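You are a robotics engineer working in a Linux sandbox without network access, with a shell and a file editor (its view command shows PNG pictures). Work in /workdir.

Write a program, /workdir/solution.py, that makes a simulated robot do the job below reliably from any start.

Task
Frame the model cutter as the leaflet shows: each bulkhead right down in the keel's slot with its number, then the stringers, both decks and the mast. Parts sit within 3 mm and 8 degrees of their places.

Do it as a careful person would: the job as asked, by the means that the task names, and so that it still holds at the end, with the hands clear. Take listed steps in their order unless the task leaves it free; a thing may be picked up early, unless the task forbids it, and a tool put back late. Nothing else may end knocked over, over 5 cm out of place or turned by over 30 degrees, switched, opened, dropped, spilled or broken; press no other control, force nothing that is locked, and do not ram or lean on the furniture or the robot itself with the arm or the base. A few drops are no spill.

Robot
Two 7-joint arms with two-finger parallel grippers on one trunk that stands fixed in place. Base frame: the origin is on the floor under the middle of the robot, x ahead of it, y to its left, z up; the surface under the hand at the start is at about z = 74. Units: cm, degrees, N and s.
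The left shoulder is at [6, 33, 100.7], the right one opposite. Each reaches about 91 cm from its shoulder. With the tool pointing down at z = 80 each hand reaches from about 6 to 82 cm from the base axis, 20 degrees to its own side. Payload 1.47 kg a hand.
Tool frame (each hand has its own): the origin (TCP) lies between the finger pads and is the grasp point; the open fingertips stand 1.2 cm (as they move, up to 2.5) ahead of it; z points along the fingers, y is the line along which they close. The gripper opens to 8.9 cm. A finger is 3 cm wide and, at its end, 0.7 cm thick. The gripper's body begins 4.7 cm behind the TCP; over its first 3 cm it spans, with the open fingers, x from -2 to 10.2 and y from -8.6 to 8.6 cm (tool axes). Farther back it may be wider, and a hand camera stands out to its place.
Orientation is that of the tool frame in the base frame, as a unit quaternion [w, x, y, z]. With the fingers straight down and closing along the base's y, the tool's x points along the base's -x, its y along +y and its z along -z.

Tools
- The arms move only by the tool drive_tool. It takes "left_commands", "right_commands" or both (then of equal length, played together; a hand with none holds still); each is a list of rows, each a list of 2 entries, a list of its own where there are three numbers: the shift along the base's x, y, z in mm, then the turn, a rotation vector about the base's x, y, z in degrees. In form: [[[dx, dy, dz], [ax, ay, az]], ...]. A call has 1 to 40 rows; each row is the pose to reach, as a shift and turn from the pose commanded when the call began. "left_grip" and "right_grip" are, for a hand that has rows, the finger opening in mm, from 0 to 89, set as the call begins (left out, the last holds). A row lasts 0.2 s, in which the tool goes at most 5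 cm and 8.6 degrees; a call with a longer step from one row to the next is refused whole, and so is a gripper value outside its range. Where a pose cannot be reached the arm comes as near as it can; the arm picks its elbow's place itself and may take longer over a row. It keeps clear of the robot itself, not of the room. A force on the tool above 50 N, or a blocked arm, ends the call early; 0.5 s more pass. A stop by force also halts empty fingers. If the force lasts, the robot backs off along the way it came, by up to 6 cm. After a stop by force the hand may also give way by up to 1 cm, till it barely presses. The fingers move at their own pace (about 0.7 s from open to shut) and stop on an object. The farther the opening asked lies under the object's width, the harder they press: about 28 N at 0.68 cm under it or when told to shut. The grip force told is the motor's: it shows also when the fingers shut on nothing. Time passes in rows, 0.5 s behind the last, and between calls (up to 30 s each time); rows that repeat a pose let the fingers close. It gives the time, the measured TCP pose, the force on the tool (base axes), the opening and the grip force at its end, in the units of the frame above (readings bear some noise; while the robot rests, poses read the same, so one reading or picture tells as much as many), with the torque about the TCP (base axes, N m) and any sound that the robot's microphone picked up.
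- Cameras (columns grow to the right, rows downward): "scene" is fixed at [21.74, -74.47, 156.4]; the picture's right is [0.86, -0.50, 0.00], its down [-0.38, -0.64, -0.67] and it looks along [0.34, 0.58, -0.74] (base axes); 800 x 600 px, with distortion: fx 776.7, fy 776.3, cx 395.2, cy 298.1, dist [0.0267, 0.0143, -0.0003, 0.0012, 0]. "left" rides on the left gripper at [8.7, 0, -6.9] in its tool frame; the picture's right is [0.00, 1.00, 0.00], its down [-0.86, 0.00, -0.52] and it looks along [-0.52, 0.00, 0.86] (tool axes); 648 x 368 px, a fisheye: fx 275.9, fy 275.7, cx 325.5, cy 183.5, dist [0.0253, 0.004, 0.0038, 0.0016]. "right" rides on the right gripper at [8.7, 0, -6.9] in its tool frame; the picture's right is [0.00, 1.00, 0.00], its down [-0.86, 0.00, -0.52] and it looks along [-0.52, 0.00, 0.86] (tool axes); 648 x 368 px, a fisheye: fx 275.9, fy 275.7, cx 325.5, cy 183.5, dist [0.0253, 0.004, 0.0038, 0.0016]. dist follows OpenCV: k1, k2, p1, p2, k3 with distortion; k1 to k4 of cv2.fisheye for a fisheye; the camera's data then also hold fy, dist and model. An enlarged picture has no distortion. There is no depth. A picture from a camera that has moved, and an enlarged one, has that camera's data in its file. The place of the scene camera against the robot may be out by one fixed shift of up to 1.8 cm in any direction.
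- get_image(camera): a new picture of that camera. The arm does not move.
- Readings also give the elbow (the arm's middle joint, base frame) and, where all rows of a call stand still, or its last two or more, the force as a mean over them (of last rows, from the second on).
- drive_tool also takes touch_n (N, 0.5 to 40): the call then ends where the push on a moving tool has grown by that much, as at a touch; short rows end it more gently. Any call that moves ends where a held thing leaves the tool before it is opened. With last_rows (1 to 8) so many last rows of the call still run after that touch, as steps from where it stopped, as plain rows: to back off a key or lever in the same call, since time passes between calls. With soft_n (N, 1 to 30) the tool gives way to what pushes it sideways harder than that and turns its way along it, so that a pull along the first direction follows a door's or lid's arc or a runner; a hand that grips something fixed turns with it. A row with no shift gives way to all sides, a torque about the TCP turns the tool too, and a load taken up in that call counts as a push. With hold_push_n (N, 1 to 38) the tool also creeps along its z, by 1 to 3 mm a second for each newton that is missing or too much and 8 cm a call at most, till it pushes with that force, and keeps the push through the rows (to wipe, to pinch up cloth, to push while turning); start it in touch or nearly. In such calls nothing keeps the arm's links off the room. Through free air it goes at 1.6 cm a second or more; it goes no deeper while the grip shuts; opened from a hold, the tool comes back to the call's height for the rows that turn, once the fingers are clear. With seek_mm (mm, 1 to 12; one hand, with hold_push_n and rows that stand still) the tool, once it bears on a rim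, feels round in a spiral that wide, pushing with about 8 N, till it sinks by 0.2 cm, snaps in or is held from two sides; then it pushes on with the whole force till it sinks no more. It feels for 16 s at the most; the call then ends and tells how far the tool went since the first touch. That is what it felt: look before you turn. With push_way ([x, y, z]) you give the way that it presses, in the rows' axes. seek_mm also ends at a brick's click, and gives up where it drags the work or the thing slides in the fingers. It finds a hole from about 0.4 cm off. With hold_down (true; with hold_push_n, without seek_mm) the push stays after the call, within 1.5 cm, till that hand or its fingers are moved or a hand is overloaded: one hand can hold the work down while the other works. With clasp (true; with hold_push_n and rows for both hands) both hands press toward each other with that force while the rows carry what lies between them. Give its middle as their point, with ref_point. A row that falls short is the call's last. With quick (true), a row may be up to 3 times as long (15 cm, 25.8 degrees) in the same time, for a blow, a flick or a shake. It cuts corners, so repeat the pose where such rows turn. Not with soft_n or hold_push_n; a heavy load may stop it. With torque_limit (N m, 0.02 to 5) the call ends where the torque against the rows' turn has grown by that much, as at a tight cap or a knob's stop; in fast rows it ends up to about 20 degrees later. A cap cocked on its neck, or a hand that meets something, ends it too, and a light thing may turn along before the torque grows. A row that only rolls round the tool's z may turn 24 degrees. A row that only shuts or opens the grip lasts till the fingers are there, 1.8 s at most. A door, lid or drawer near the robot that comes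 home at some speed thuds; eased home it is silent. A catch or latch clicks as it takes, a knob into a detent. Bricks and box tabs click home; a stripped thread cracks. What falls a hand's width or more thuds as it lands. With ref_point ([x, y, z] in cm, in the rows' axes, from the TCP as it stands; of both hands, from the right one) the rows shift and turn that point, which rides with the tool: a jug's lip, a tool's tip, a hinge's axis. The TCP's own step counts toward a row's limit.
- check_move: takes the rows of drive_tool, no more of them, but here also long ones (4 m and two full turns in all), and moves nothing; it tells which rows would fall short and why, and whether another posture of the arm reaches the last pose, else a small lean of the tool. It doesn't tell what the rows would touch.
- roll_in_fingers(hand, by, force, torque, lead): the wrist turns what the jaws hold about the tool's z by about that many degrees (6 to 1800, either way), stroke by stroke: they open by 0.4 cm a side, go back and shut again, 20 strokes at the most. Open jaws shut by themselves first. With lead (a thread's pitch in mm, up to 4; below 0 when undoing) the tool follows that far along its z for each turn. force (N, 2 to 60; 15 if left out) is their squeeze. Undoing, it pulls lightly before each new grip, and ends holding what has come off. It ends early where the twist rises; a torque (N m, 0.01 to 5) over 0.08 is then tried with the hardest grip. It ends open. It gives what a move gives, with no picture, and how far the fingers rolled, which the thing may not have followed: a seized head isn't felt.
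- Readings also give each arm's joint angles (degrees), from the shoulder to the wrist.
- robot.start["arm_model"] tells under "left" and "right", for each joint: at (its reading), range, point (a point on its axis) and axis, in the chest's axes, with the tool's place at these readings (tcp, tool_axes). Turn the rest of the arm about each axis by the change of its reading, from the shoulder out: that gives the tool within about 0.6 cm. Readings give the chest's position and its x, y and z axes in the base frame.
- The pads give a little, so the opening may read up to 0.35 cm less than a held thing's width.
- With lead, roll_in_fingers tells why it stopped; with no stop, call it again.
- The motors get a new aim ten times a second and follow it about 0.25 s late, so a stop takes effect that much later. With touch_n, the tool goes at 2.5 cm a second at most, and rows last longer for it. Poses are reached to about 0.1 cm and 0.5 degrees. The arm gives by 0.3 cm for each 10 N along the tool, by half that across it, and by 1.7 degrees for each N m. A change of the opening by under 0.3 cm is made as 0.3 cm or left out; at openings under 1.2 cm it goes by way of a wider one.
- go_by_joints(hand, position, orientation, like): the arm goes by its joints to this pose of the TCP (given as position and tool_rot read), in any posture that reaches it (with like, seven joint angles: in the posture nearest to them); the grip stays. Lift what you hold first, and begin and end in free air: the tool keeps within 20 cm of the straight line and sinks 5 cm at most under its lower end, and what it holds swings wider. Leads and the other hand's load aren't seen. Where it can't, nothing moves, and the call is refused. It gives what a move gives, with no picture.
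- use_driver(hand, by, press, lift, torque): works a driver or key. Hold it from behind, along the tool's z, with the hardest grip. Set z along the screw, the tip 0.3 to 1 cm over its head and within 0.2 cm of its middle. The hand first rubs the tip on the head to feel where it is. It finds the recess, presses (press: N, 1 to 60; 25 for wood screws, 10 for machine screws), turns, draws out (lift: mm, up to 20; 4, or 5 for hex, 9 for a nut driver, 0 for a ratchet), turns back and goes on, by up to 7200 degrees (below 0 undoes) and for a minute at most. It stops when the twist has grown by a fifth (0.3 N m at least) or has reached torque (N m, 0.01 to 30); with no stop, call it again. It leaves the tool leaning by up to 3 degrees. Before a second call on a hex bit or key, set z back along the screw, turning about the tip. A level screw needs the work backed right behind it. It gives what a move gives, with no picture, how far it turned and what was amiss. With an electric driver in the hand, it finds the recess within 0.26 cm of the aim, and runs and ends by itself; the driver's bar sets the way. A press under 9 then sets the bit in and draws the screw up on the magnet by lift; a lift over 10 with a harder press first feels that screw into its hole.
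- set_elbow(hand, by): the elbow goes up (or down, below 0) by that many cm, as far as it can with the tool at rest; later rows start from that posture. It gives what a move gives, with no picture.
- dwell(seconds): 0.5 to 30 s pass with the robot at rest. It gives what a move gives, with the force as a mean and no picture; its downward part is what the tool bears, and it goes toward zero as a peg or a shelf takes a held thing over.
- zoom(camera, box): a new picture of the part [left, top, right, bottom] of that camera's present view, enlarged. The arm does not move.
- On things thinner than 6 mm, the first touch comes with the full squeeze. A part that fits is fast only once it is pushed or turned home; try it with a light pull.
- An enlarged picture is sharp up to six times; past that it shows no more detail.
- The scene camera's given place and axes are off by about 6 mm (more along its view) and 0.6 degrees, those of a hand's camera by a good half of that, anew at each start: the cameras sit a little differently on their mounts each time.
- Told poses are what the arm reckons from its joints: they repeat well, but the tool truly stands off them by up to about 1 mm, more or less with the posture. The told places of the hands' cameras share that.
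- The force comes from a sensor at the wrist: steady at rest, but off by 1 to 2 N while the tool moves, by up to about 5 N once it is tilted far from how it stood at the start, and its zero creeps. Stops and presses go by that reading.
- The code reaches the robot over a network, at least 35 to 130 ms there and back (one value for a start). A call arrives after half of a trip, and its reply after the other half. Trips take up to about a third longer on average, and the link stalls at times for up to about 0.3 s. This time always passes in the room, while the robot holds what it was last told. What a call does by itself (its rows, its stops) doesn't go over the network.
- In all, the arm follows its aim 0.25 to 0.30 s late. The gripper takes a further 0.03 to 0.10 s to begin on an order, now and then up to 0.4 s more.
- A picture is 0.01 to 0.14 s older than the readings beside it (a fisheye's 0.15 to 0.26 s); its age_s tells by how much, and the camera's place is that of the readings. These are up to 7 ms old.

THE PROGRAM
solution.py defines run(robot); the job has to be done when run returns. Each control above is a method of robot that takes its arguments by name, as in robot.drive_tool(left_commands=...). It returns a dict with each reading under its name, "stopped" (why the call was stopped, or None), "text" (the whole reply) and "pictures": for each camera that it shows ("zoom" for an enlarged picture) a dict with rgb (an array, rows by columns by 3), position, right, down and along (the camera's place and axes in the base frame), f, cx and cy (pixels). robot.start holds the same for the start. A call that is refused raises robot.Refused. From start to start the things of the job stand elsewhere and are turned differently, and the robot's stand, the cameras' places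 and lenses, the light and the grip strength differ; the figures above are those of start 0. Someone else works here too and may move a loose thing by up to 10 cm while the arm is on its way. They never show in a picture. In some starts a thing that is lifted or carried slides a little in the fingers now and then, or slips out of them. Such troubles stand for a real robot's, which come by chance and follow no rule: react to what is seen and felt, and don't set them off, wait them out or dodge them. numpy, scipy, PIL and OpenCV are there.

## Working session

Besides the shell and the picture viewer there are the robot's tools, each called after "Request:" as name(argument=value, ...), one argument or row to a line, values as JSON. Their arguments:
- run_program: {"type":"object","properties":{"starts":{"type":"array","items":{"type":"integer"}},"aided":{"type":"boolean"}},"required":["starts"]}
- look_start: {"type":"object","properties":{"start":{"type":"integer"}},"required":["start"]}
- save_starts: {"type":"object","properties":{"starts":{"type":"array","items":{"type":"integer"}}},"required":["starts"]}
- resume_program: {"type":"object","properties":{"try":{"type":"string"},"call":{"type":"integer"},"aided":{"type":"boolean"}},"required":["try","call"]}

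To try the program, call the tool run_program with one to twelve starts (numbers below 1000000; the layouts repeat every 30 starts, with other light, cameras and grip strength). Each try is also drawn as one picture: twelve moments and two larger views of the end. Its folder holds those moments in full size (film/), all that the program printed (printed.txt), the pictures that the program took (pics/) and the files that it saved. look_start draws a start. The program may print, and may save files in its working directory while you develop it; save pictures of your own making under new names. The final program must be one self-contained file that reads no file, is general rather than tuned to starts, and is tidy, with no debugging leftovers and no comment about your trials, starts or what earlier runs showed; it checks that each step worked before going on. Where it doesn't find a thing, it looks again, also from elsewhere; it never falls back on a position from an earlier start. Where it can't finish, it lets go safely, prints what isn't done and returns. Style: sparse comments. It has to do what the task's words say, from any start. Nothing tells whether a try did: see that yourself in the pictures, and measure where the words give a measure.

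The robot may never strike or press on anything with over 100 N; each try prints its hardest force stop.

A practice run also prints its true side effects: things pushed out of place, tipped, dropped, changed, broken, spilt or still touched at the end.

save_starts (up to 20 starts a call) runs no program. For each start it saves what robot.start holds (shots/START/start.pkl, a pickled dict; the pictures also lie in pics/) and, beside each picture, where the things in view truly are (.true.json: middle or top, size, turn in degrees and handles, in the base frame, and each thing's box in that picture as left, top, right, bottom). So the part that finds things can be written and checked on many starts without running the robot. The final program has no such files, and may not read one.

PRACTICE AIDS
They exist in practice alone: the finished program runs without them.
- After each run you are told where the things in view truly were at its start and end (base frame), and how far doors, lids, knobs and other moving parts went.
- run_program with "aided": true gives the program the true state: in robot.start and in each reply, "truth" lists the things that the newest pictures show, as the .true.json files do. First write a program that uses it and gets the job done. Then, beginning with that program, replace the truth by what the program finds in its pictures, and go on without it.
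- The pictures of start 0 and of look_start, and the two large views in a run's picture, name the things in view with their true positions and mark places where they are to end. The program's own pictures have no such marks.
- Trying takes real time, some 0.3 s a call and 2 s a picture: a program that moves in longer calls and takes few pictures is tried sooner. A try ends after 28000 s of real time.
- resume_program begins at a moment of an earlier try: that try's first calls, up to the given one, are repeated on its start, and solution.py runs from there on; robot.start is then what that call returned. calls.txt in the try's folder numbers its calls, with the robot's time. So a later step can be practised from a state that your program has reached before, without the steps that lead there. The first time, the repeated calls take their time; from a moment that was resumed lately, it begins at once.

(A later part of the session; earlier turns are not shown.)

```bash
cd /workdir && cat src/c_view.py
```

```text
# ---------------------------------------------------------------- pictures and model fitting

def sample(image, uv):
    uv = np.asarray(uv, np.float32)
    count = uv.size // 2
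    padded = np.zeros((-(-max(count, 1) // 1024) * 1024, 2), np.float32)
    padded[:count] = uv.reshape(-1, 2)
    values = cv2.remap(image, padded.reshape(-1, 1024, 2), None, cv2.INTER_LINEAR)
    return values.reshape(len(padded), -1)[:count].reshape(uv.shape[:-1] + image.shape[2:])


def pixels(lens, local):
    """Projects points given in the camera's frame."""
    if lens.get("model") == "fisheye":
        radius = np.hypot(local[..., 0], local[..., 1]) + 1e-9
        angle = np.arctan2(radius, local[..., 2])
        scale = angle * (1 + sum(k * angle ** (2 * n + 2) for n, k in enumerate(lens["dist"]))) / radius
    else:
        scale = 1 / np.maximum(local[..., 2], 1e-3)
    return np.stack([lens["cx"] + lens["f"] * local[..., 0] * scale,
                     lens["cy"] + lens.get("fy", lens["f"]) * local[..., 1] * scale], -1)


def camera_frame(picture):
    return frame_of(picture["position"], [picture["right"], picture["down"], picture["along"]])


class View:
    """One picture of a hand camera. `mount` is the camera's true pose in its told frame."""

    def __init__(self, picture, told, mount, screen):
        self.picture, self.told, self.mount, self.screen = picture, told, mount, screen
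        self.rgb = picture["rgb"].astype(np.float32)
        smooth = cv2.GaussianBlur(self.rgb, (0, 0), 0.8)
        self.du = cv2.Scharr(smooth, cv2.CV_32F, 1, 0, scale=1 / 32)
        self.dv = cv2.Scharr(smooth, cv2.CV_32F, 0, 1, scale=1 / 32)
        self.grain = max(0.35, float(np.median(np.linalg.norm(self.du[::3, ::3], axis=2))))
        self.blanked = np.zeros(self.rgb.shape[:2], np.uint8)

    @property
    def pose(self):
        return self.told @ self.mount

    def project(self, points):
        return pixels(self.picture, apply(inverse(self.pose), points))

    def covers(self, uv, margin=5):
        rows, columns = self.rgb.shape[:2]
        inside = np.all((uv > margin) & (uv < (columns - 1 - margin, rows - 1 - margin)), -1)
        if self.picture.get("model") == "fisheye":
            inside &= np.hypot(uv[..., 0] - self.picture["cx"], uv[..., 1] - self.picture["cy"]) < 0.46 * columns
        return inside & (sample(self.blanked, uv) == 0)

    def blank(self, shape):
        """Leaves the edges of this shape out of all later matching."""
        edges, _, _ = self.trace(shape, np.eye(4))
        starts, ends = (self.project(edges[:, 0] + side * edges[:, 1]).round().astype(int) for side in (-0.15, 0.15))
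        for start, end in zip(starts.tolist(), ends.tolist()):
            cv2.line(self.blanked, start, end, 255, round(self.picture["f"] / 150))
        self.du[self.blanked > 0] = self.dv[self.blanked > 0] = 0

    def shows(self, points, others=None):
        shown = self.covers(self.project(points))
        for screen in (self.screen, others):
            if screen is not None:
                shown[shown] = ~screen.hides(points[shown], self.pose[:3, 3])
        return shown

    def trace(self, shape, pose, others=None):
        """The shape's edges that show here: their rows, pixels and normals in the picture."""
        edges = shape.seen(apply(inverse(pose), self.pose[:3, 3]))
        edges = edges[self.shows(apply(pose, lifted(edges)), others)]
        uv = self.project(apply(pose, edges[:, 0]))
        along = unit(self.project(apply(pose, edges[:, 0] + 0.01 * edges[:, 1])) - uv)
        return edges, uv, along[:, ::-1] * (1, -1)

    def strength(self, uv, normal):
        """Contrast across an edge of this direction, in units of the picture's grain."""
        du, dv = sample(self.du, uv), sample(self.dv, uv)
        nu, nv = normal[..., :1].astype(np.float32), normal[..., 1:].astype(np.float32)
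        across = np.linalg.norm(du * nu + dv * nv, axis=-1)
        along = np.linalg.norm(dv * nu - du * nv, axis=-1)
        return np.maximum(across - along, 0) / self.grain

    def snap(self, uv, normal, reach):
        """How far along its normal each point is from an edge of the picture, and how clear that edge is."""
        steps = np.arange(-reach - 0.5, reach + 1, 0.5)
        profile = self.strength(uv[:, None] + steps[:, None] * normal[:, None], normal[:, None])
        before, here, after = profile[:, :-2], profile[:, 1:-1], profile[:, 2:]
        clear = here ** 2 / (here ** 2 + 16) * ((here >= before) & (here > after) & (here > 2))
        rank = clear * (here + 1e-3) ** 0.25 * np.exp(-(steps[1:-1] / reach) ** 2)
        best = (np.arange(len(uv)), rank.argmax(1))
        fraction = 0.5 * (after - before)[best] / (2 * here - before - after + 1e-6)[best]
        return steps[1:-1][best[1]] + 0.5 * np.clip(fraction, -1, 1), clear[best]


def solve(residuals, x, prior, scale):
    """Robust Gauss-Newton; residuals(x) gives the misses in pixels and their weights."""
    for _ in range(5):
        miss, weight = residuals(x)
        slope = np.stack([(residuals(x + 1e-4 * e)[0] - miss) / 1e-4 for e in np.eye(len(x))], 1)
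        weight = weight / (1 + (miss / scale) ** 2) ** 2 * 0.1
        normal = slope.T @ (slope * weight[:, None]) + np.diag(prior ** -2.0)
        x = x - np.linalg.solve(normal, slope.T @ (weight * miss) + x * prior ** -2.0)
    return x


def pairs(view, shape, pose, others, reach):
    edges, uv, normal = view.trace(shape, pose, others)
    offset, weight = view.snap(uv, normal, reach)
    return edges[:, 0], normal, (uv * normal).sum(1) + offset, weight


def fit(views, shape, pose, freedom, others=None, reaches=(6, 3, 2)):
    """Moves the pose onto the pictures' edges; `freedom` is the spread allowed in each of its six ways."""
    freedom = np.asarray(freedom, float)
    ways = np.eye(6)[freedom > 0]
    x = np.zeros(len(ways))
    for reach in reaches:
        found = [pairs(view, shape, pose @ twist(x @ ways), others, reach) for view in views]

        def residuals(x):
            moved = pose @ twist(x @ ways)
            return (np.concatenate([(view.project(apply(moved, points)) * normal).sum(1) - target
                                    for view, (points, normal, target, _) in zip(views, found)]),
                    np.concatenate([weight for *_, weight in found]))

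        x = solve(residuals, x, freedom[freedom > 0], reach / 2)
    return pose @ twist(x @ ways)


def support(views, shape, pose, others=None, within=1.0):
    """The share of the shape's edges that the pictures bear out, and how many were looked for."""
    hits = []
    for view in views:
        _, uv, normal = view.trace(shape, pose, others)
        offset, weight = view.snap(uv, normal, 2)
        hits.append((np.abs(offset) < within) & (weight > 0.3))
    hits = np.concatenate(hits)
    return hits.sum() / max(len(hits), 30), len(hits)


def hand_eye(found, shape, pose):
    """The camera's mount and the shape's level pose that explain its fitted poses, and the mean miss in cm."""
    seen = [view.trace(shape, fitted)[0][::10, 0] for view, fitted in found]

    def misses(x):
        return np.concatenate([apply(view.told @ twist(x[:6]) @ inverse(view.pose) @ fitted, points)
                               - apply(pose @ flat(x[6], x[7], 0, x[8]), points)
                               for (view, fitted), points in zip(found, seen)])

    x = least_squares(lambda x: np.r_[misses(x).ravel(), 0.3 * x[:6]], np.zeros(9)).x
    return twist(x[:6]), pose @ flat(x[6], x[7], 0, x[8]), np.linalg.norm(misses(x), axis=1).mean()


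def nearby(view, shape, pose, moves, others=None, count=3):
    """The poses, among these moves of the given one, whose edges lie best on the picture's."""
    edges, uv, normal = view.trace(shape, pose, others)
    if len(edges) < 10:
        return [pose]
    some = slice(None, None, 1 + len(edges) // 250)
    points, normal = edges[some, 0], normal[some]
    poses = pose @ np.array([twist(move) for move in moves])
    uv = view.project(points @ poses[:, :3, :3].transpose(0, 2, 1) + poses[:, None, :3, 3])
    strength = np.max([view.strength(uv + side * normal, normal) for side in (-1.5, 0, 1.5)], 0)
    score = (strength / (strength + 6)).mean(1)
    best = []
    while len(best) < count and score.max() > 0:
        best.append(score.argmax())
        score[np.linalg.norm(uv - uv[best[-1]], axis=2).mean(1) < 4] = 0
    return [poses[k] for k in best] or [pose]


def match(view, shape, pose, moves, freedom, others=None, count=3):
    """The best fit that begins at one of these moves of the pose: its support and the pose."""
    poses = [fit([view], shape, guess, freedom, others) for guess in nearby(view, shape, pose, moves, others, count)]
    return max(((support([view], shape, pose, others)[0], pose) for pose in poses), key=first_item)


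def settle(view, shape, pose, moves, freedom, others=None):
    """Like `match`, but it leaves the given pose only for a clearly better one."""
    still = match(view, shape, pose, np.zeros((1, 6)), freedom, others)
    moved = match(view, shape, pose, moves, freedom, others, 4)
    return moved if moved[0] > still[0] + 0.06 else still


def lattice(*ways):
    """All moves made of one value for each of the six ways."""
    return np.array(list(itertools.product(*[np.atleast_1d(way) for way in ways])), float)


def spread(limit, step):
    return np.arange(-round(limit / step), round(limit / step) + 1) * step


def edge_maps(image):
    """How clearly an edge runs through each cell, for normals 15 degrees apart."""
    dx, dy = (cv2.Scharr(image, cv2.CV_32F, *way, scale=1 / 32) for way in ((0, 1), (1, 0)))
    xx, xy, yy = (dx * dx).sum(2), (dx * dy).sum(2), (dy * dy).sum(2)
    maps = []
    for angle in np.radians(np.arange(0, 180, 15)):
        c, s = float(np.cos(angle)), float(np.sin(angle))
        across = np.abs(xx * c * c + 2 * xy * c * s + yy * s * s)
        strength = np.maximum(np.sqrt(across) - 1.5 * np.sqrt(np.abs(xx + yy - across)), 0)
        clear = cv2.dilate(strength / (strength + 8), np.ones((2, 2), np.uint8))
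        maps.append(clear - 0.5 * cv2.blur(clear, (15, 15)))
    return maps * 2


def redness(rgb):
    """High for mahogany; low for the mat, the table and the pale wood."""
    r, g, b = np.moveaxis(np.log(rgb + 6), -1, 0)
    return r - 1.6 * g + 0.6 * b


def mahogany_maps(image, cell):
    """How clearly mahogany ends in each cell, for outward normals 15 degrees apart."""
    red = cv2.GaussianBlur(redness(image), (0, 0), 0.7)
    maps = []
    for angle in np.radians(np.arange(0, 360, 15)):
        inside, outside = (cv2.warpAffine(red, np.c_[np.eye(2), offset / cell * vec(np.sin(angle), np.cos(angle))],
                                          red.shape[::-1]) for offset in (0.4, -0.9))
        maps.append(np.tanh((inside - outside) / 0.15))
    return maps


def sweep(view, shape, rest, region, others=None, count=5):
    """Likely poses of a shape that lies as `rest`, anywhere in the region and turned any way."""
    lying = Shape().add(shape, rest)
    edges = lying.edges[(lying.edges[:, 2:, 2].max(1) > 0.99) & ~lying.hides(lifted(lying.edges), 1000 * Z)]
    normals = np.cross(edges[:, 1], Z)
    normals *= np.where((normals * edges[:, 2:].sum(1)).sum(1) < 0, -1, 1)[:, None]
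    chosen = np.random.default_rng(0).permutation(len(edges))
    if shape.mahogany:
        chosen = chosen[~lying.hides((edges[:, 0] + normals)[chosen] * (1, 1, 0), 1000 * Z)]
    points, normals = edges[chosen[:120], 0], normals[chosen[:120]]
    radius = np.linalg.norm(points[:, :2], axis=1).max()
    cell = np.clip(radius / 40, 0.17, 0.4)
    rim = int(radius / cell) + 2
    xs, ys = (np.arange(low - rim * cell, high + rim * cell, cell) for low, high in region)
    bands, maps = np.round(points[:, 2] / 0.8), {}
    for band in set(bands):
        ground = np.stack(np.broadcast_arrays(xs[:, None], ys[None], np.median(points[bands == band, 2])), -1)
        image = cv2.GaussianBlur(sample(view.rgb, view.project(ground)), (0, 0), 0.5)
        coarse = ground[1::3, 1::3]
        free = view.shows(coarse.reshape(-1, 3), others).reshape(coarse.shape[:2]).astype(np.float32)
        free = cv2.resize(cv2.erode(free, np.ones((3, 3), np.uint8)), image.shape[1::-1])
        maps[band] = [layer * free for layer in (mahogany_maps(image, cell) if shape.mahogany else edge_maps(image))]
    size = len(xs) - 2 * rim, len(ys) - 2 * rim
    peaks = []
    for yaw in np.arange(0, 360, np.degrees(2 * cell / radius)):
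        corners = np.round(apply(turn(Z, yaw), points)[:, :2] / cell).astype(int) + rim
        bins = np.round((np.degrees(np.arctan2(normals[:, 1], normals[:, 0])) + yaw) / 15).astype(int) % 24
        score = np.zeros(size, np.float32)
        for (i, j), band, k in zip(corners, bands, bins):
            score += maps[band][k][i:i + size[0], j:j + size[1]]
        for _ in range(3):
            i, j = np.unravel_index(score.argmax(), size)
            peaks.append((score[i, j] / len(points), xs[i + rim], ys[j + rim], yaw))
            score[max(i - rim, 0):i + rim, max(j - rim, 0):j + rim] = 0
    best = []
    for score, x, y, yaw in sorted(peaks, reverse=True):
        if len(best) < count and all(np.hypot(x - a, y - b) > radius or abs(wrap(yaw - c)) > 20 for _, a, b, c in best):
            best.append((score, x, y, yaw))
    return [(score, flat(x, y, 0, yaw) @ rest) for score, x, y, yaw in best]


def sphere(count, symmetries):
    """Directions all round, without those from which a shape with these symmetries looks the same."""
    k = np.arange(count) + 0.5
    z = 1 - 2 * k / count
    kept = np.zeros((0, 3))
    for direction in np.c_[np.sqrt(1 - z * z) * np.cos(2.4 * k), np.sqrt(1 - z * z) * np.sin(2.4 * k), z]:
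        if all((kept @ symmetry[:3, :3] @ direction).max(initial=-1) < 1 - 3.5 / count for symmetry in symmetries):
            kept = np.r_[kept, [direction]]
    return kept


def clear_edges(view, uv, size):
    """How clearly an edge runs within `size` pixels of these, for normals 15 degrees apart."""
    xx, xy, yy = (view.du ** 2).sum(2), (view.du * view.dv).sum(2), (view.dv ** 2).sum(2)
    maps = []
    for angle in np.radians(np.arange(0, 180, 15)):
        c, s = float(np.cos(angle)), float(np.sin(angle))
        across = np.abs(xx * c * c + 2 * xy * c * s + yy * s * s)
        strength = np.maximum(np.sqrt(across) - 2 * np.sqrt(np.abs(xx + yy - across)), 0) / view.grain
        clear = sample(cv2.dilate(strength ** 2 / (strength ** 2 + 25), np.ones((size, size), np.uint8)), uv)
        maps.append((100 * (clear - 0.6 * cv2.blur(clear, (13, 13)))).astype(np.int16))
    return maps


def scan(view, shape, symmetries, point, count=25):
    """Likely poses of a shape that lies any way round, on or a little over the table near the point."""
    eye, corners = view.pose[:3, 3], shape.corners()
    middle = (corners.min(0) + corners.max(0)) / 2
    radius, distance = np.linalg.norm(corners - middle, axis=1).max(), np.linalg.norm(point - eye)
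    camera = turned(view.pose, swivel(view.pose[:3, 2], point - eye))
    cell = np.clip(radius / 27, 0.16, 0.3) / distance
    rim, size = int(1.4 * radius / distance / cell) + 2, 2 * int(0.36 / cell)
    steps = (np.arange(size + 2 * rim) - size / 2 - rim) * cell
    offsets = np.stack(np.broadcast_arrays(steps[:, None], steps[None], 0), -1)
    angles = np.linalg.norm(offsets, axis=-1, keepdims=True)
    rays = (np.sin(angles) * unit(offsets) + np.cos(angles) * Z) @ camera[:3, :3].T
    maps = clear_edges(view, view.project(eye + rays), int(0.9 * cell * view.picture["f"]) * 2 + 1)
    rays = rays[rim:-rim, rim:-rim]
    ranges = {}
    for far in distance * 1.11 ** np.arange(-3, 4):
        possible = np.abs(eye[2] + far * rays[..., 2] - TABLE - 4.8) < 4.8 + 0.05 * far
        rows, columns = np.nonzero(possible)
        if len(rows) > 50:
            window = slice(rows.min(), rows.max() + 1), slice(columns.min(), columns.max() + 1)
            ranges[far] = window, possible[window]
    peaks = []
    for direction in sphere(150, symmetries):
        facing = swivel(direction, -Z)
        edges = shape.seen(middle + distance * direction)
        if len(edges) < 20:
            continue
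        local, along = apply(facing, edges[:, 0] - middle), apply(facing, edges[:, 1]) @ (1, 1j, 0)
        lengths = np.cumsum(np.abs(along))
        some = np.searchsorted(lengths, (np.arange(44) + 0.5) / 44 * lengths[-1])
        points, normals = local[some] @ (1, 1j, 0) * distance / (distance + local[some, 2]), 1j * along[some]
        bulk = (0.5 + cv2.contourArea(cv2.convexHull(np.float32(local[:, :2]))) / radius ** 2) ** 0.3
        for roll in np.arange(0, 360, np.clip(45 / radius, 3, 12)):
            spin = np.exp(1j * np.radians(roll))
            layers = [maps[k] for k in np.round(np.angle(normals * spin, deg=True) / 15).astype(int) % 12]
            for far, ((rows, columns), possible) in ranges.items():
                cells = points * spin / far / cell + (rim + rows.start + 0.5) + 1j * (rim + columns.start + 0.5)
                score = np.zeros(possible.shape, np.int16)
                for layer, i, j in zip(layers, cells.real.astype(int).tolist(), cells.imag.astype(int).tolist()):
                    score += layer[i:i + len(score), j:j + score.shape[1]]
                score *= possible
                best = np.unravel_index(score.argmax(), score.shape)
                peaks.append((score[best] * bulk, rays[rows, columns][best], far, roll, facing))
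    poses = []
    for _, ray, far, roll, facing in sorted(peaks, key=first_item, reverse=True)[:3000]:
        pose = turned(camera, swivel(camera[:3, 2], ray)) @ shift(z=far) @ turn(Z, roll) @ facing @ shift(*-middle)
        alike = [other for known_ray, other in poses if known_ray @ ray > np.cos(1.5 / distance)]
        if len(alike) < 5 and all(gap(pose, other)[1] > 25 for other in alike):
            poses.append((ray, pose))
        if len(poses) == count:
            break
    return [pose for _, pose in poses]


def evidence(views, shape, pose, others):
    share, count = support(views, shape, pose, others, 1.5)
    return (share - 0.3) * count


def recognise(views, shape, symmetries, point, others):
    """The poses of a shape, lying any way round, that pictures from several sides agree on; the best first."""
    loose = (1.5, 1.5, 1.5, 12, 12, 12)
    found = []
    for view in views:
        poses = [fit([view], shape, pose, loose, None, (12, 6, 3)) for pose in scan(view, shape, symmetries, point)]
        for pose in sorted(poses, key=lambda pose: -evidence([view], shape, pose, None))[:6]:
            ray = pose[:3, :3].T @ unit(apply(pose, shape.corners().mean(0)) - view.pose[:3, 3])
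            for other in views:
                if other is not view:
                    guess = nearby(other, shape, pose, spread(4, 0.1)[:, None] * np.r_[ray, 0, 0, 0], None, 1)[0]
                    guess = fit(views, shape, guess, loose, others, (12, 6, 3, 2))
                    found.append((evidence(views, shape, guess, others), guess))
    return sorted(found, key=first_item, reverse=True)
```

```bash
cd /workdir && cat src/d_arm.py src/e_things.py
```

```text
# ---------------------------------------------------------------- the arms

class Trouble(Exception):
    """A step has not worked."""


class NoWay(Trouble):
    """A move cannot be made from here."""


class Chain:
    """An arm's joints. The third stays at zero, which keeps the elbow up."""

    def __init__(self, model, chest):
        self.rest = np.array(model["at"])
        self.limits = np.array(model["range"])
        self.points = apply(chest, model["point"])
        self.axes = unit(np.array(model["axis"]) @ chest[:3, :3].T)
        self.tool = chest @ frame_of(model["tcp"], model["tool_axes"])

    def forward(self, angles):
        pose, points, axes = np.eye(4), [], []
        for point, axis, change in zip(self.points, self.axes, angles - self.rest):
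            points.append(apply(pose, point))
            axes.append(pose[:3, :3] @ axis)
            step = turn(axis, change)
            step[:3, 3] = point - step[:3, :3] @ point
            pose = pose @ step
        return pose @ self.tool, np.array(points), np.array(axes)

    def posture(self, goal):
        """Joint angles for this pose of the tool, or None where the arm would be near a limit."""
        shoulder = self.points[0]
        wrist = goal[:3, 3] - 24.7 * goal[:3, 2] - shoulder
        if np.linalg.norm(wrist) > 73:
            return None
        angles = vec(-np.sign(shoulder[1]) * heading(wrist), 10, 0, 100, 0, 70, 0)
        free = [0, 1, 3, 4, 5, 6]
        for step in range(40):
            pose, points, axes = self.forward(angles)
            error = np.r_[goal[:3, 3] - pose[:3, 3], 20 * np.radians(rotvec(goal @ inverse(pose)))]
            if step == 0:
                angles[6] += np.degrees(error[3:] @ axes[6] / 20)
                continue
            if np.abs(error).max() < 0.02:
                angles[6] = wrap(angles[6])
                room = np.minimum(angles - self.limits[:, 0], self.limits[:, 1] - angles)
                return angles if room.min() > 8 and angles[3] > 32 else None
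            slope = np.hstack([np.cross(axes, pose[:3, 3] - points), 20 * axes]).T[:, free]
            change = np.degrees(np.linalg.solve(slope.T @ slope + 0.5 * np.eye(6), slope.T @ error))
            angles[free] += change * min(1, 20 / np.abs(change).max())
        return None


def downward(yaw, lean=0.0):
    """Fingers down; a lean above zero swings them away from the camera's side."""
    return turn(Z, yaw) @ turn(Y, 180 - lean)


def tip_length(opening):
    """How far the fingers end ahead of the TCP; they swing on links."""
    return np.sqrt(5.5 ** 2 - (opening / 2 - 0.9) ** 2) - 3.0


def hand_boxes(opening):
    """The hand as boxes in the tool frame: rows of lower and upper corners."""
    tip, inner = tip_length(opening), opening / 2
    boxes = [((-2, -inner - 4.4, -7.7), (10.2, inner + 4.4, -4.7)), ((-4.5, -6.5, -30), (12, 6.5, -7.7))]
    for width, back, front in ((0.72, tip - 0.7, tip), (1.3, tip - 3.2, tip - 0.6), (3.0, tip - 5, tip - 3.2),
                               (4.4, -4.7, tip - 5)):
        boxes += [((-1.55, inner, back), (1.55, inner + width, front)),
                  ((-1.55, -inner - width, back), (1.55, -inner, front))]
    return np.array(boxes)


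def blocks(boxes):
    shape = Shape()
    for low, high in boxes:
        shape.block(rectangle(low[0], high[0], low[1], high[1]), low[2], high[2])
    return shape


class Arm:
    def __init__(self, robot, side, readings):
        self.robot, self.side, self.readings = robot, side, readings
        chest = frame_of(readings["chest position"], readings["chest axes"])
        self.chain = Chain(readings["arm_model"][side], chest)
        self.shoulder, self.mount = self.chain.points[0], np.eye(4)
        self.aim = self.pose
        self.lens = readings["pictures"][side]
        self.eye = inverse(self.pose) @ camera_frame(self.lens)

    @property
    def pose(self):
        w, x, y, z = self.readings[self.side + "_tool_rot"]
        return frame_of(self.readings[self.side + "_position"], Rotation.from_quat([x, y, z, w]).as_matrix().T)

    @property
    def angles(self):
        return np.array(self.readings[self.side + "_joint angles"])

    @property
    def opening(self):
        return self.readings[self.side + "_gripper_width"]

    @property
    def force(self):
        return np.array(self.readings[self.side + "_ft_force"])

    @property
    def holding(self):
        return self.opening > 0.15

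    def reaches(self, *poses):
        return all(self.chain.posture(pose) is not None for pose in poses)

    def call(self, control, **arguments):
        try:
            reply = getattr(self.robot, control)(**arguments)
        except self.robot.Refused as refusal:
            raise NoWay(f"the robot refused a move: {refusal}") from refusal
        self.readings.update(reply)
        return reply

    def drive(self, rows, goal, opening=None, **options):
        """Plays rows of six numbers and tells why they stopped, if they did."""
        options[self.side + "_commands"] = [[(10 * row[:3]).tolist(), row[3:].tolist()] for row in rows]
        if opening is not None:
            options[self.side + "_grip"] = float(np.clip(10 * opening, 0, 89))
        stopped = self.call("drive_tool", **options)["stopped"]
        distance, angle = gap(self.pose, goal)
        self.aim = self.pose if stopped or distance > 0.3 or angle > 1.5 else goal
        return stopped

    def move(self, goal, pace=2.5, settle=2, **options):
        """Goes straight to the pose, by `pace` cm a row."""
        while True:
            start = self.aim
            change = np.r_[goal[:3, 3] - start[:3, 3], rotvec(goal @ inverse(start))]
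            count = int(np.ceil(max(np.linalg.norm(change[:3]) / pace, np.linalg.norm(change[3:]) / 7, 1)))
            rows = [change * k / count for k in range(1, count + 1)]
            if count + settle <= 40:
                return self.drive(rows + [change] * settle, goal, **options)
            stopped = self.drive(rows[:30], shift(*rows[29][:3]) @ turned(start, turn(rows[29][3:])), **options)
            if stopped:
                return stopped

    def grip(self, opening):
        return self.drive([np.zeros(6)] * 2, self.aim, opening)

    def swing(self, goal, angles):
        """Goes to the pose by the joints, through free air; a wide arc is taken in two legs."""
        postures = np.linspace(self.angles, angles, 9)
        path = np.array([self.chain.forward(posture)[0][:3, 3] for posture in postures])
        bulge = np.linalg.norm(path - np.linspace(path[0], path[-1], 9), axis=1).max()
        if bulge > 16 or path[:, 2].min() < path[[0, -1], 2].min() - 3.5:
            return self.swing(self.chain.forward(postures[4])[0], postures[4]) or self.swing(goal, angles)
        x, y, z, w = Rotation.from_matrix(goal[:3, :3]).as_quat().tolist()
        stopped = self.call("go_by_joints", hand=self.side, position=goal[:3, 3].tolist(), orientation=[w, x, y, z],
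                            like=angles.tolist())["stopped"]
        self.aim = self.pose if stopped or gap(self.pose, goal)[0] > 0.3 else goal
        return stopped

    def facing(self, point, distance, attitude):
        """The pose of the tool, turned as `attitude`, that has the point in the middle of the picture."""
        return shift(*(point - attitude[:3, :3] @ apply(self.eye, distance * Z))) @ turned(np.eye(4), attitude)

    def look(self, points=None):
        """A picture, enlarged to these points if there are any."""
        if points is None:
            picture = self.call("get_image", camera=self.side)["pictures"][self.side]
        else:
            uv = pixels(self.lens, apply(inverse(self.pose @ self.eye @ self.mount), points))
            rows, columns = self.lens["rgb"].shape[:2]
            half = np.clip(np.ptp(uv, axis=0).max() / 2 + 12, 60, 150)
            middle = np.clip((uv.min(0) + uv.max(0)) / 2, half, (columns - half, rows - half))
            box = np.r_[middle - half, middle + half].astype(int).tolist()
            picture = self.call("zoom", camera=self.side, box=box)["pictures"]["zoom"]
        fingers = blocks(hand_boxes(self.opening)[2:] + ((-0.1, -0.06, 0), (0.1, 0.06, 0.1)))
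        told = camera_frame(picture)
        told[:3, 3] += self.pose[:3, 3] - (told @ inverse(self.eye))[:3, 3]
        return View(picture, told, self.mount, Shape().add(fingers, self.pose))


# ---------------------------------------------------------------- things and how they can be held

class Thing:
    """`offset` is its pose on its holder (an arm, the rack or the keel), or in the base frame if it has none."""

    def __init__(self, name, shape):
        self.name, self.shape = name, shape
        self.cloud, self.corners = shape.surface(), shape.corners()
        self.middle = (self.corners.min(0) + self.corners.max(0)) / 2
        self.holder = self.offset = self.last_seen = None

    @property
    def pose(self):
        return self.offset if self.holder is None else self.holder.pose @ self.offset

    @property
    def centre(self):
        return apply(self.pose, self.middle)

    def put(self, pose, holder=None):
        self.holder, self.offset = holder, pose if holder is None else inverse(holder.pose) @ pose

    def lose(self):
        self.last_seen, self.holder, self.offset = self.centre, None, None


class Part(Thing):
    """`seats` are its poses on the keel. On the way in it can catch up to `mouth` above; under `slack` it drops home."""

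    def __init__(self, name, shape, grips, seats, symmetries, mouth, slack=0.0):
        super().__init__(name, shape)
        self.grips = [grip for grip in grips if clearance(hand_boxes(grip.width + 0.3), grip.tool, self.cloud) > 0.05]
        self.seats, self.symmetries, self.mouth, self.slack = seats, symmetries, mouth, slack
        self.gripped, self.in_doubt, self.measured, self.attempts = None, False, False, 0


class Grip:
    """A pose of the tool in the part's frame, the width between the fingers, and how poor a hold that is."""

    def __init__(self, tool, width, cost=0.0):
        self.tool, self.width, self.cost = tool, width, cost


def grips_at(tips, approach, closing, width, leans=(0,), cost=0.0):
    """Grips whose fingers come along `approach`, or lean from it, and end at this point of the part."""
    frame = frame_of(tips, [np.cross(closing, approach), closing, approach])
    return [Grip(frame @ shift(z=-1.5 * abs(np.sin(np.radians(lean)))) @ turn(Z, flip) @ turn(Y, lean)
                 @ shift(z=-tip_length(width)), width, cost + abs(lean) / 30) for flip in (0, 180) for lean in leans]


def face_grips(shape, middle, step, depths):
    """Grips by the faces of the shape's first prism, from all round its rim."""
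    frame, outline, low, high = shape.solids[0]
    hull, grips = cv2.convexHull(np.float32(outline)), []
    for angle, aside in itertools.product(range(0, 360, step), (0, 2.6, -2.6)):
        across, inward, normal = (frame @ turn(Z, angle))[:3, :3].T
        line = middle + aside * across + spread(7, 0.05)[:, None] * inward
        line = line[[cv2.pointPolygonTest(hull, point, False) >= 0 for point in apply(inverse(frame), line)[:, :2]]]
        for depth in depths:
            if 0.05 * len(line) > depth + 0.3:
                grips += grips_at(line[0] + depth * inward, inward, normal, high - low,
                                  cost=0.7 * (3.3 - depth) + 0.6 * abs(aside))
    return grips


def edge_grips(shape, middle):
    """Grips across the shape's first prism, wherever the fingers meet its rim squarely and opposite each other."""
    frame, _, low, high = shape.solids[0]
    points, grips = shape.surface(0.12), []
    points = points[np.abs((points - middle) @ frame[:3, 2]) < (high - low) / 2] - middle
    for angle, aside in itertools.product(range(0, 180, 15), spread(3.3, 1.1)):
        across, closing, normal = (frame @ turn(Z, angle))[:3, :3].T
        x, y = points @ across - aside, points @ closing
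        pads, wider = np.abs(x) < 1.45, np.abs(x) < 1.95
        near, far = y[pads].min(initial=9), y[pads].max(initial=-9)
        if not 3 < far - near < 8:
            continue
        slant = 2 * max(near - y[wider].min(), y[wider].max() - far)
        skew = np.abs(x[pads & (y < near + 0.03), None] - x[pads & (y > far - 0.03)]).min() / (far - near)
        if slant < 0.5 and skew < 0.2:
            centre = middle + aside * across + (near + far) / 2 * closing
            cost = 1.5 + 0.3 * abs(aside) + 5 * slant + 10 * skew + 0.5 * (angle % 90 > 0)
            for side in (normal, -normal):
                grips += grips_at(centre + side, side, closing, far - near, (0, 20, -20, 40, -40), cost)
                grips += grips_at(centre + ((high - low) / 2 - 0.03) * side, side, closing, far - near, cost=cost + 1)
    return grips


LEANS = (0, 12, -12, 24, -24, 40, -40)
UPRIGHT = [np.eye(4), turn(Z, 180)]


def bulkhead(number):
    shape, middle = bulkhead_shape(number), vec(0, 0, -2.7)
    grips = face_grips(shape, middle, 15, (3.3, 2.6, 1.9, 1.2)) + edge_grips(shape, middle)
    seat = flat(slot_of(number), 0, DECK_LEVEL, 90)
    return Part(f"bulkhead {number}", shape, grips, [seat], UPRIGHT, BULKHEADS[number][1] - 2.2, 1.45)


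def stringer(name):
    grips = []
    for x, side in itertools.product((2, -2, 6, -6), (1, -1)):
        grips += grips_at((x, 0, 0.7 + 0.55 * side), side * Z, Y, 0.8, LEANS, abs(x) / 3)
        grips += grips_at((x, 0.3 * side, 0.7), side * Y, Z, 1.4, LEANS, abs(x) / 3)
    seats = [shift(0, y, DECK_LEVEL - 0.7) for y in (2.8, -2.8)]
    symmetries = UPRIGHT + [about(0.7 * Z, turn(axis, 180)) for axis in (X, Y)]
    return Part(name, stringer_shape(), grips, seats, symmetries, 0.7)


def deck(name, half_outline, house, middle):
    shape = deck_shape(half_outline, house)
    grips = grips_at((house, 0, 0.45), -Z, Y, 2.8, LEANS) + grips_at((house, 0, 0.45), -Z, X, 3.7, LEANS, 0.5)
    grips += edge_grips(shape, 0.15 * Z) + face_grips(shape, 0.15 * Z, 30, (2.0, 1.2))
    return Part(name, shape, grips, [shift(middle, 0, DECK_LEVEL)], [np.eye(4)], 0.6)


def mast():
    symmetries, grips = [turn(Z, yaw) for yaw in range(0, 360, 45)], []
    for outward, closing, _ in [symmetry[:3, :3].T for symmetry in symmetries]:
        grips += grips_at((0, 0, 9.3), -Z, closing, 0.8, (0, 12, 24, 40))
        for height, depth in itertools.product((7.5, 10, 4.5), (0.33, 1.2)):
            grips += grips_at(height * Z - depth * outward, -outward, closing, 0.8, (0, 25, -25, 45, -45),
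                              2 - depth + abs(height - 7.5) / 4)
    return Part("mast", mast_shape(), grips, [shift(-2, 0, 7.0)], symmetries, 1.6)


def together(things, edges=False):
    shape = Shape()
    for thing in things:
        shape.add(thing.shape, thing.pose, edges)
    return shape


def level(pose, z=TABLE):
    return flat(pose[0, 3], pose[1, 3], z, heading(pose[:3, 0]))


def around(point, distance):
    return point + distance * np.r_[np.eye(3), -np.eye(3)]


def clearance(boxes, pose, points):
    """How far the nearest of the points is from boxes that are given in the frame `pose`."""
    local = apply(inverse(pose), points)
    local = local[np.all((local > boxes[:, 0].min(0) - 3) & (local < boxes[:, 1].max(0) + 3), 1), None]
    return np.maximum(boxes[:, 0] - local, local - boxes[:, 1]).max(2).min(initial=3)


def separation(boxes, pose, other_boxes, other_pose):
    """How far apart two sets of boxes are, at the least."""
    ours, theirs = pose[:3, :3].T, other_pose[:3, :3].T
    axes = np.r_[ours, theirs, np.cross(ours[:, None], theirs).reshape(9, 3)]
    axes = unit(axes[np.linalg.norm(axes, axis=1) > 1e-3])
    apart = np.abs((apply(pose, boxes.mean(1))[:, None] - apply(other_pose, other_boxes.mean(1))) @ axes.T)
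    spans = (np.ptp(boxes, axis=1) @ np.abs(ours @ axes.T))[:, None] + np.ptp(other_boxes, axis=1) @ np.abs(theirs @ axes.T)
    return (apart - spans / 2).max(2).min()


def box_corners(boxes):
    return np.stack([boxes[:, ends, range(3)] for ends in itertools.product((0, 1), repeat=3)]).reshape(-1, 3)
```

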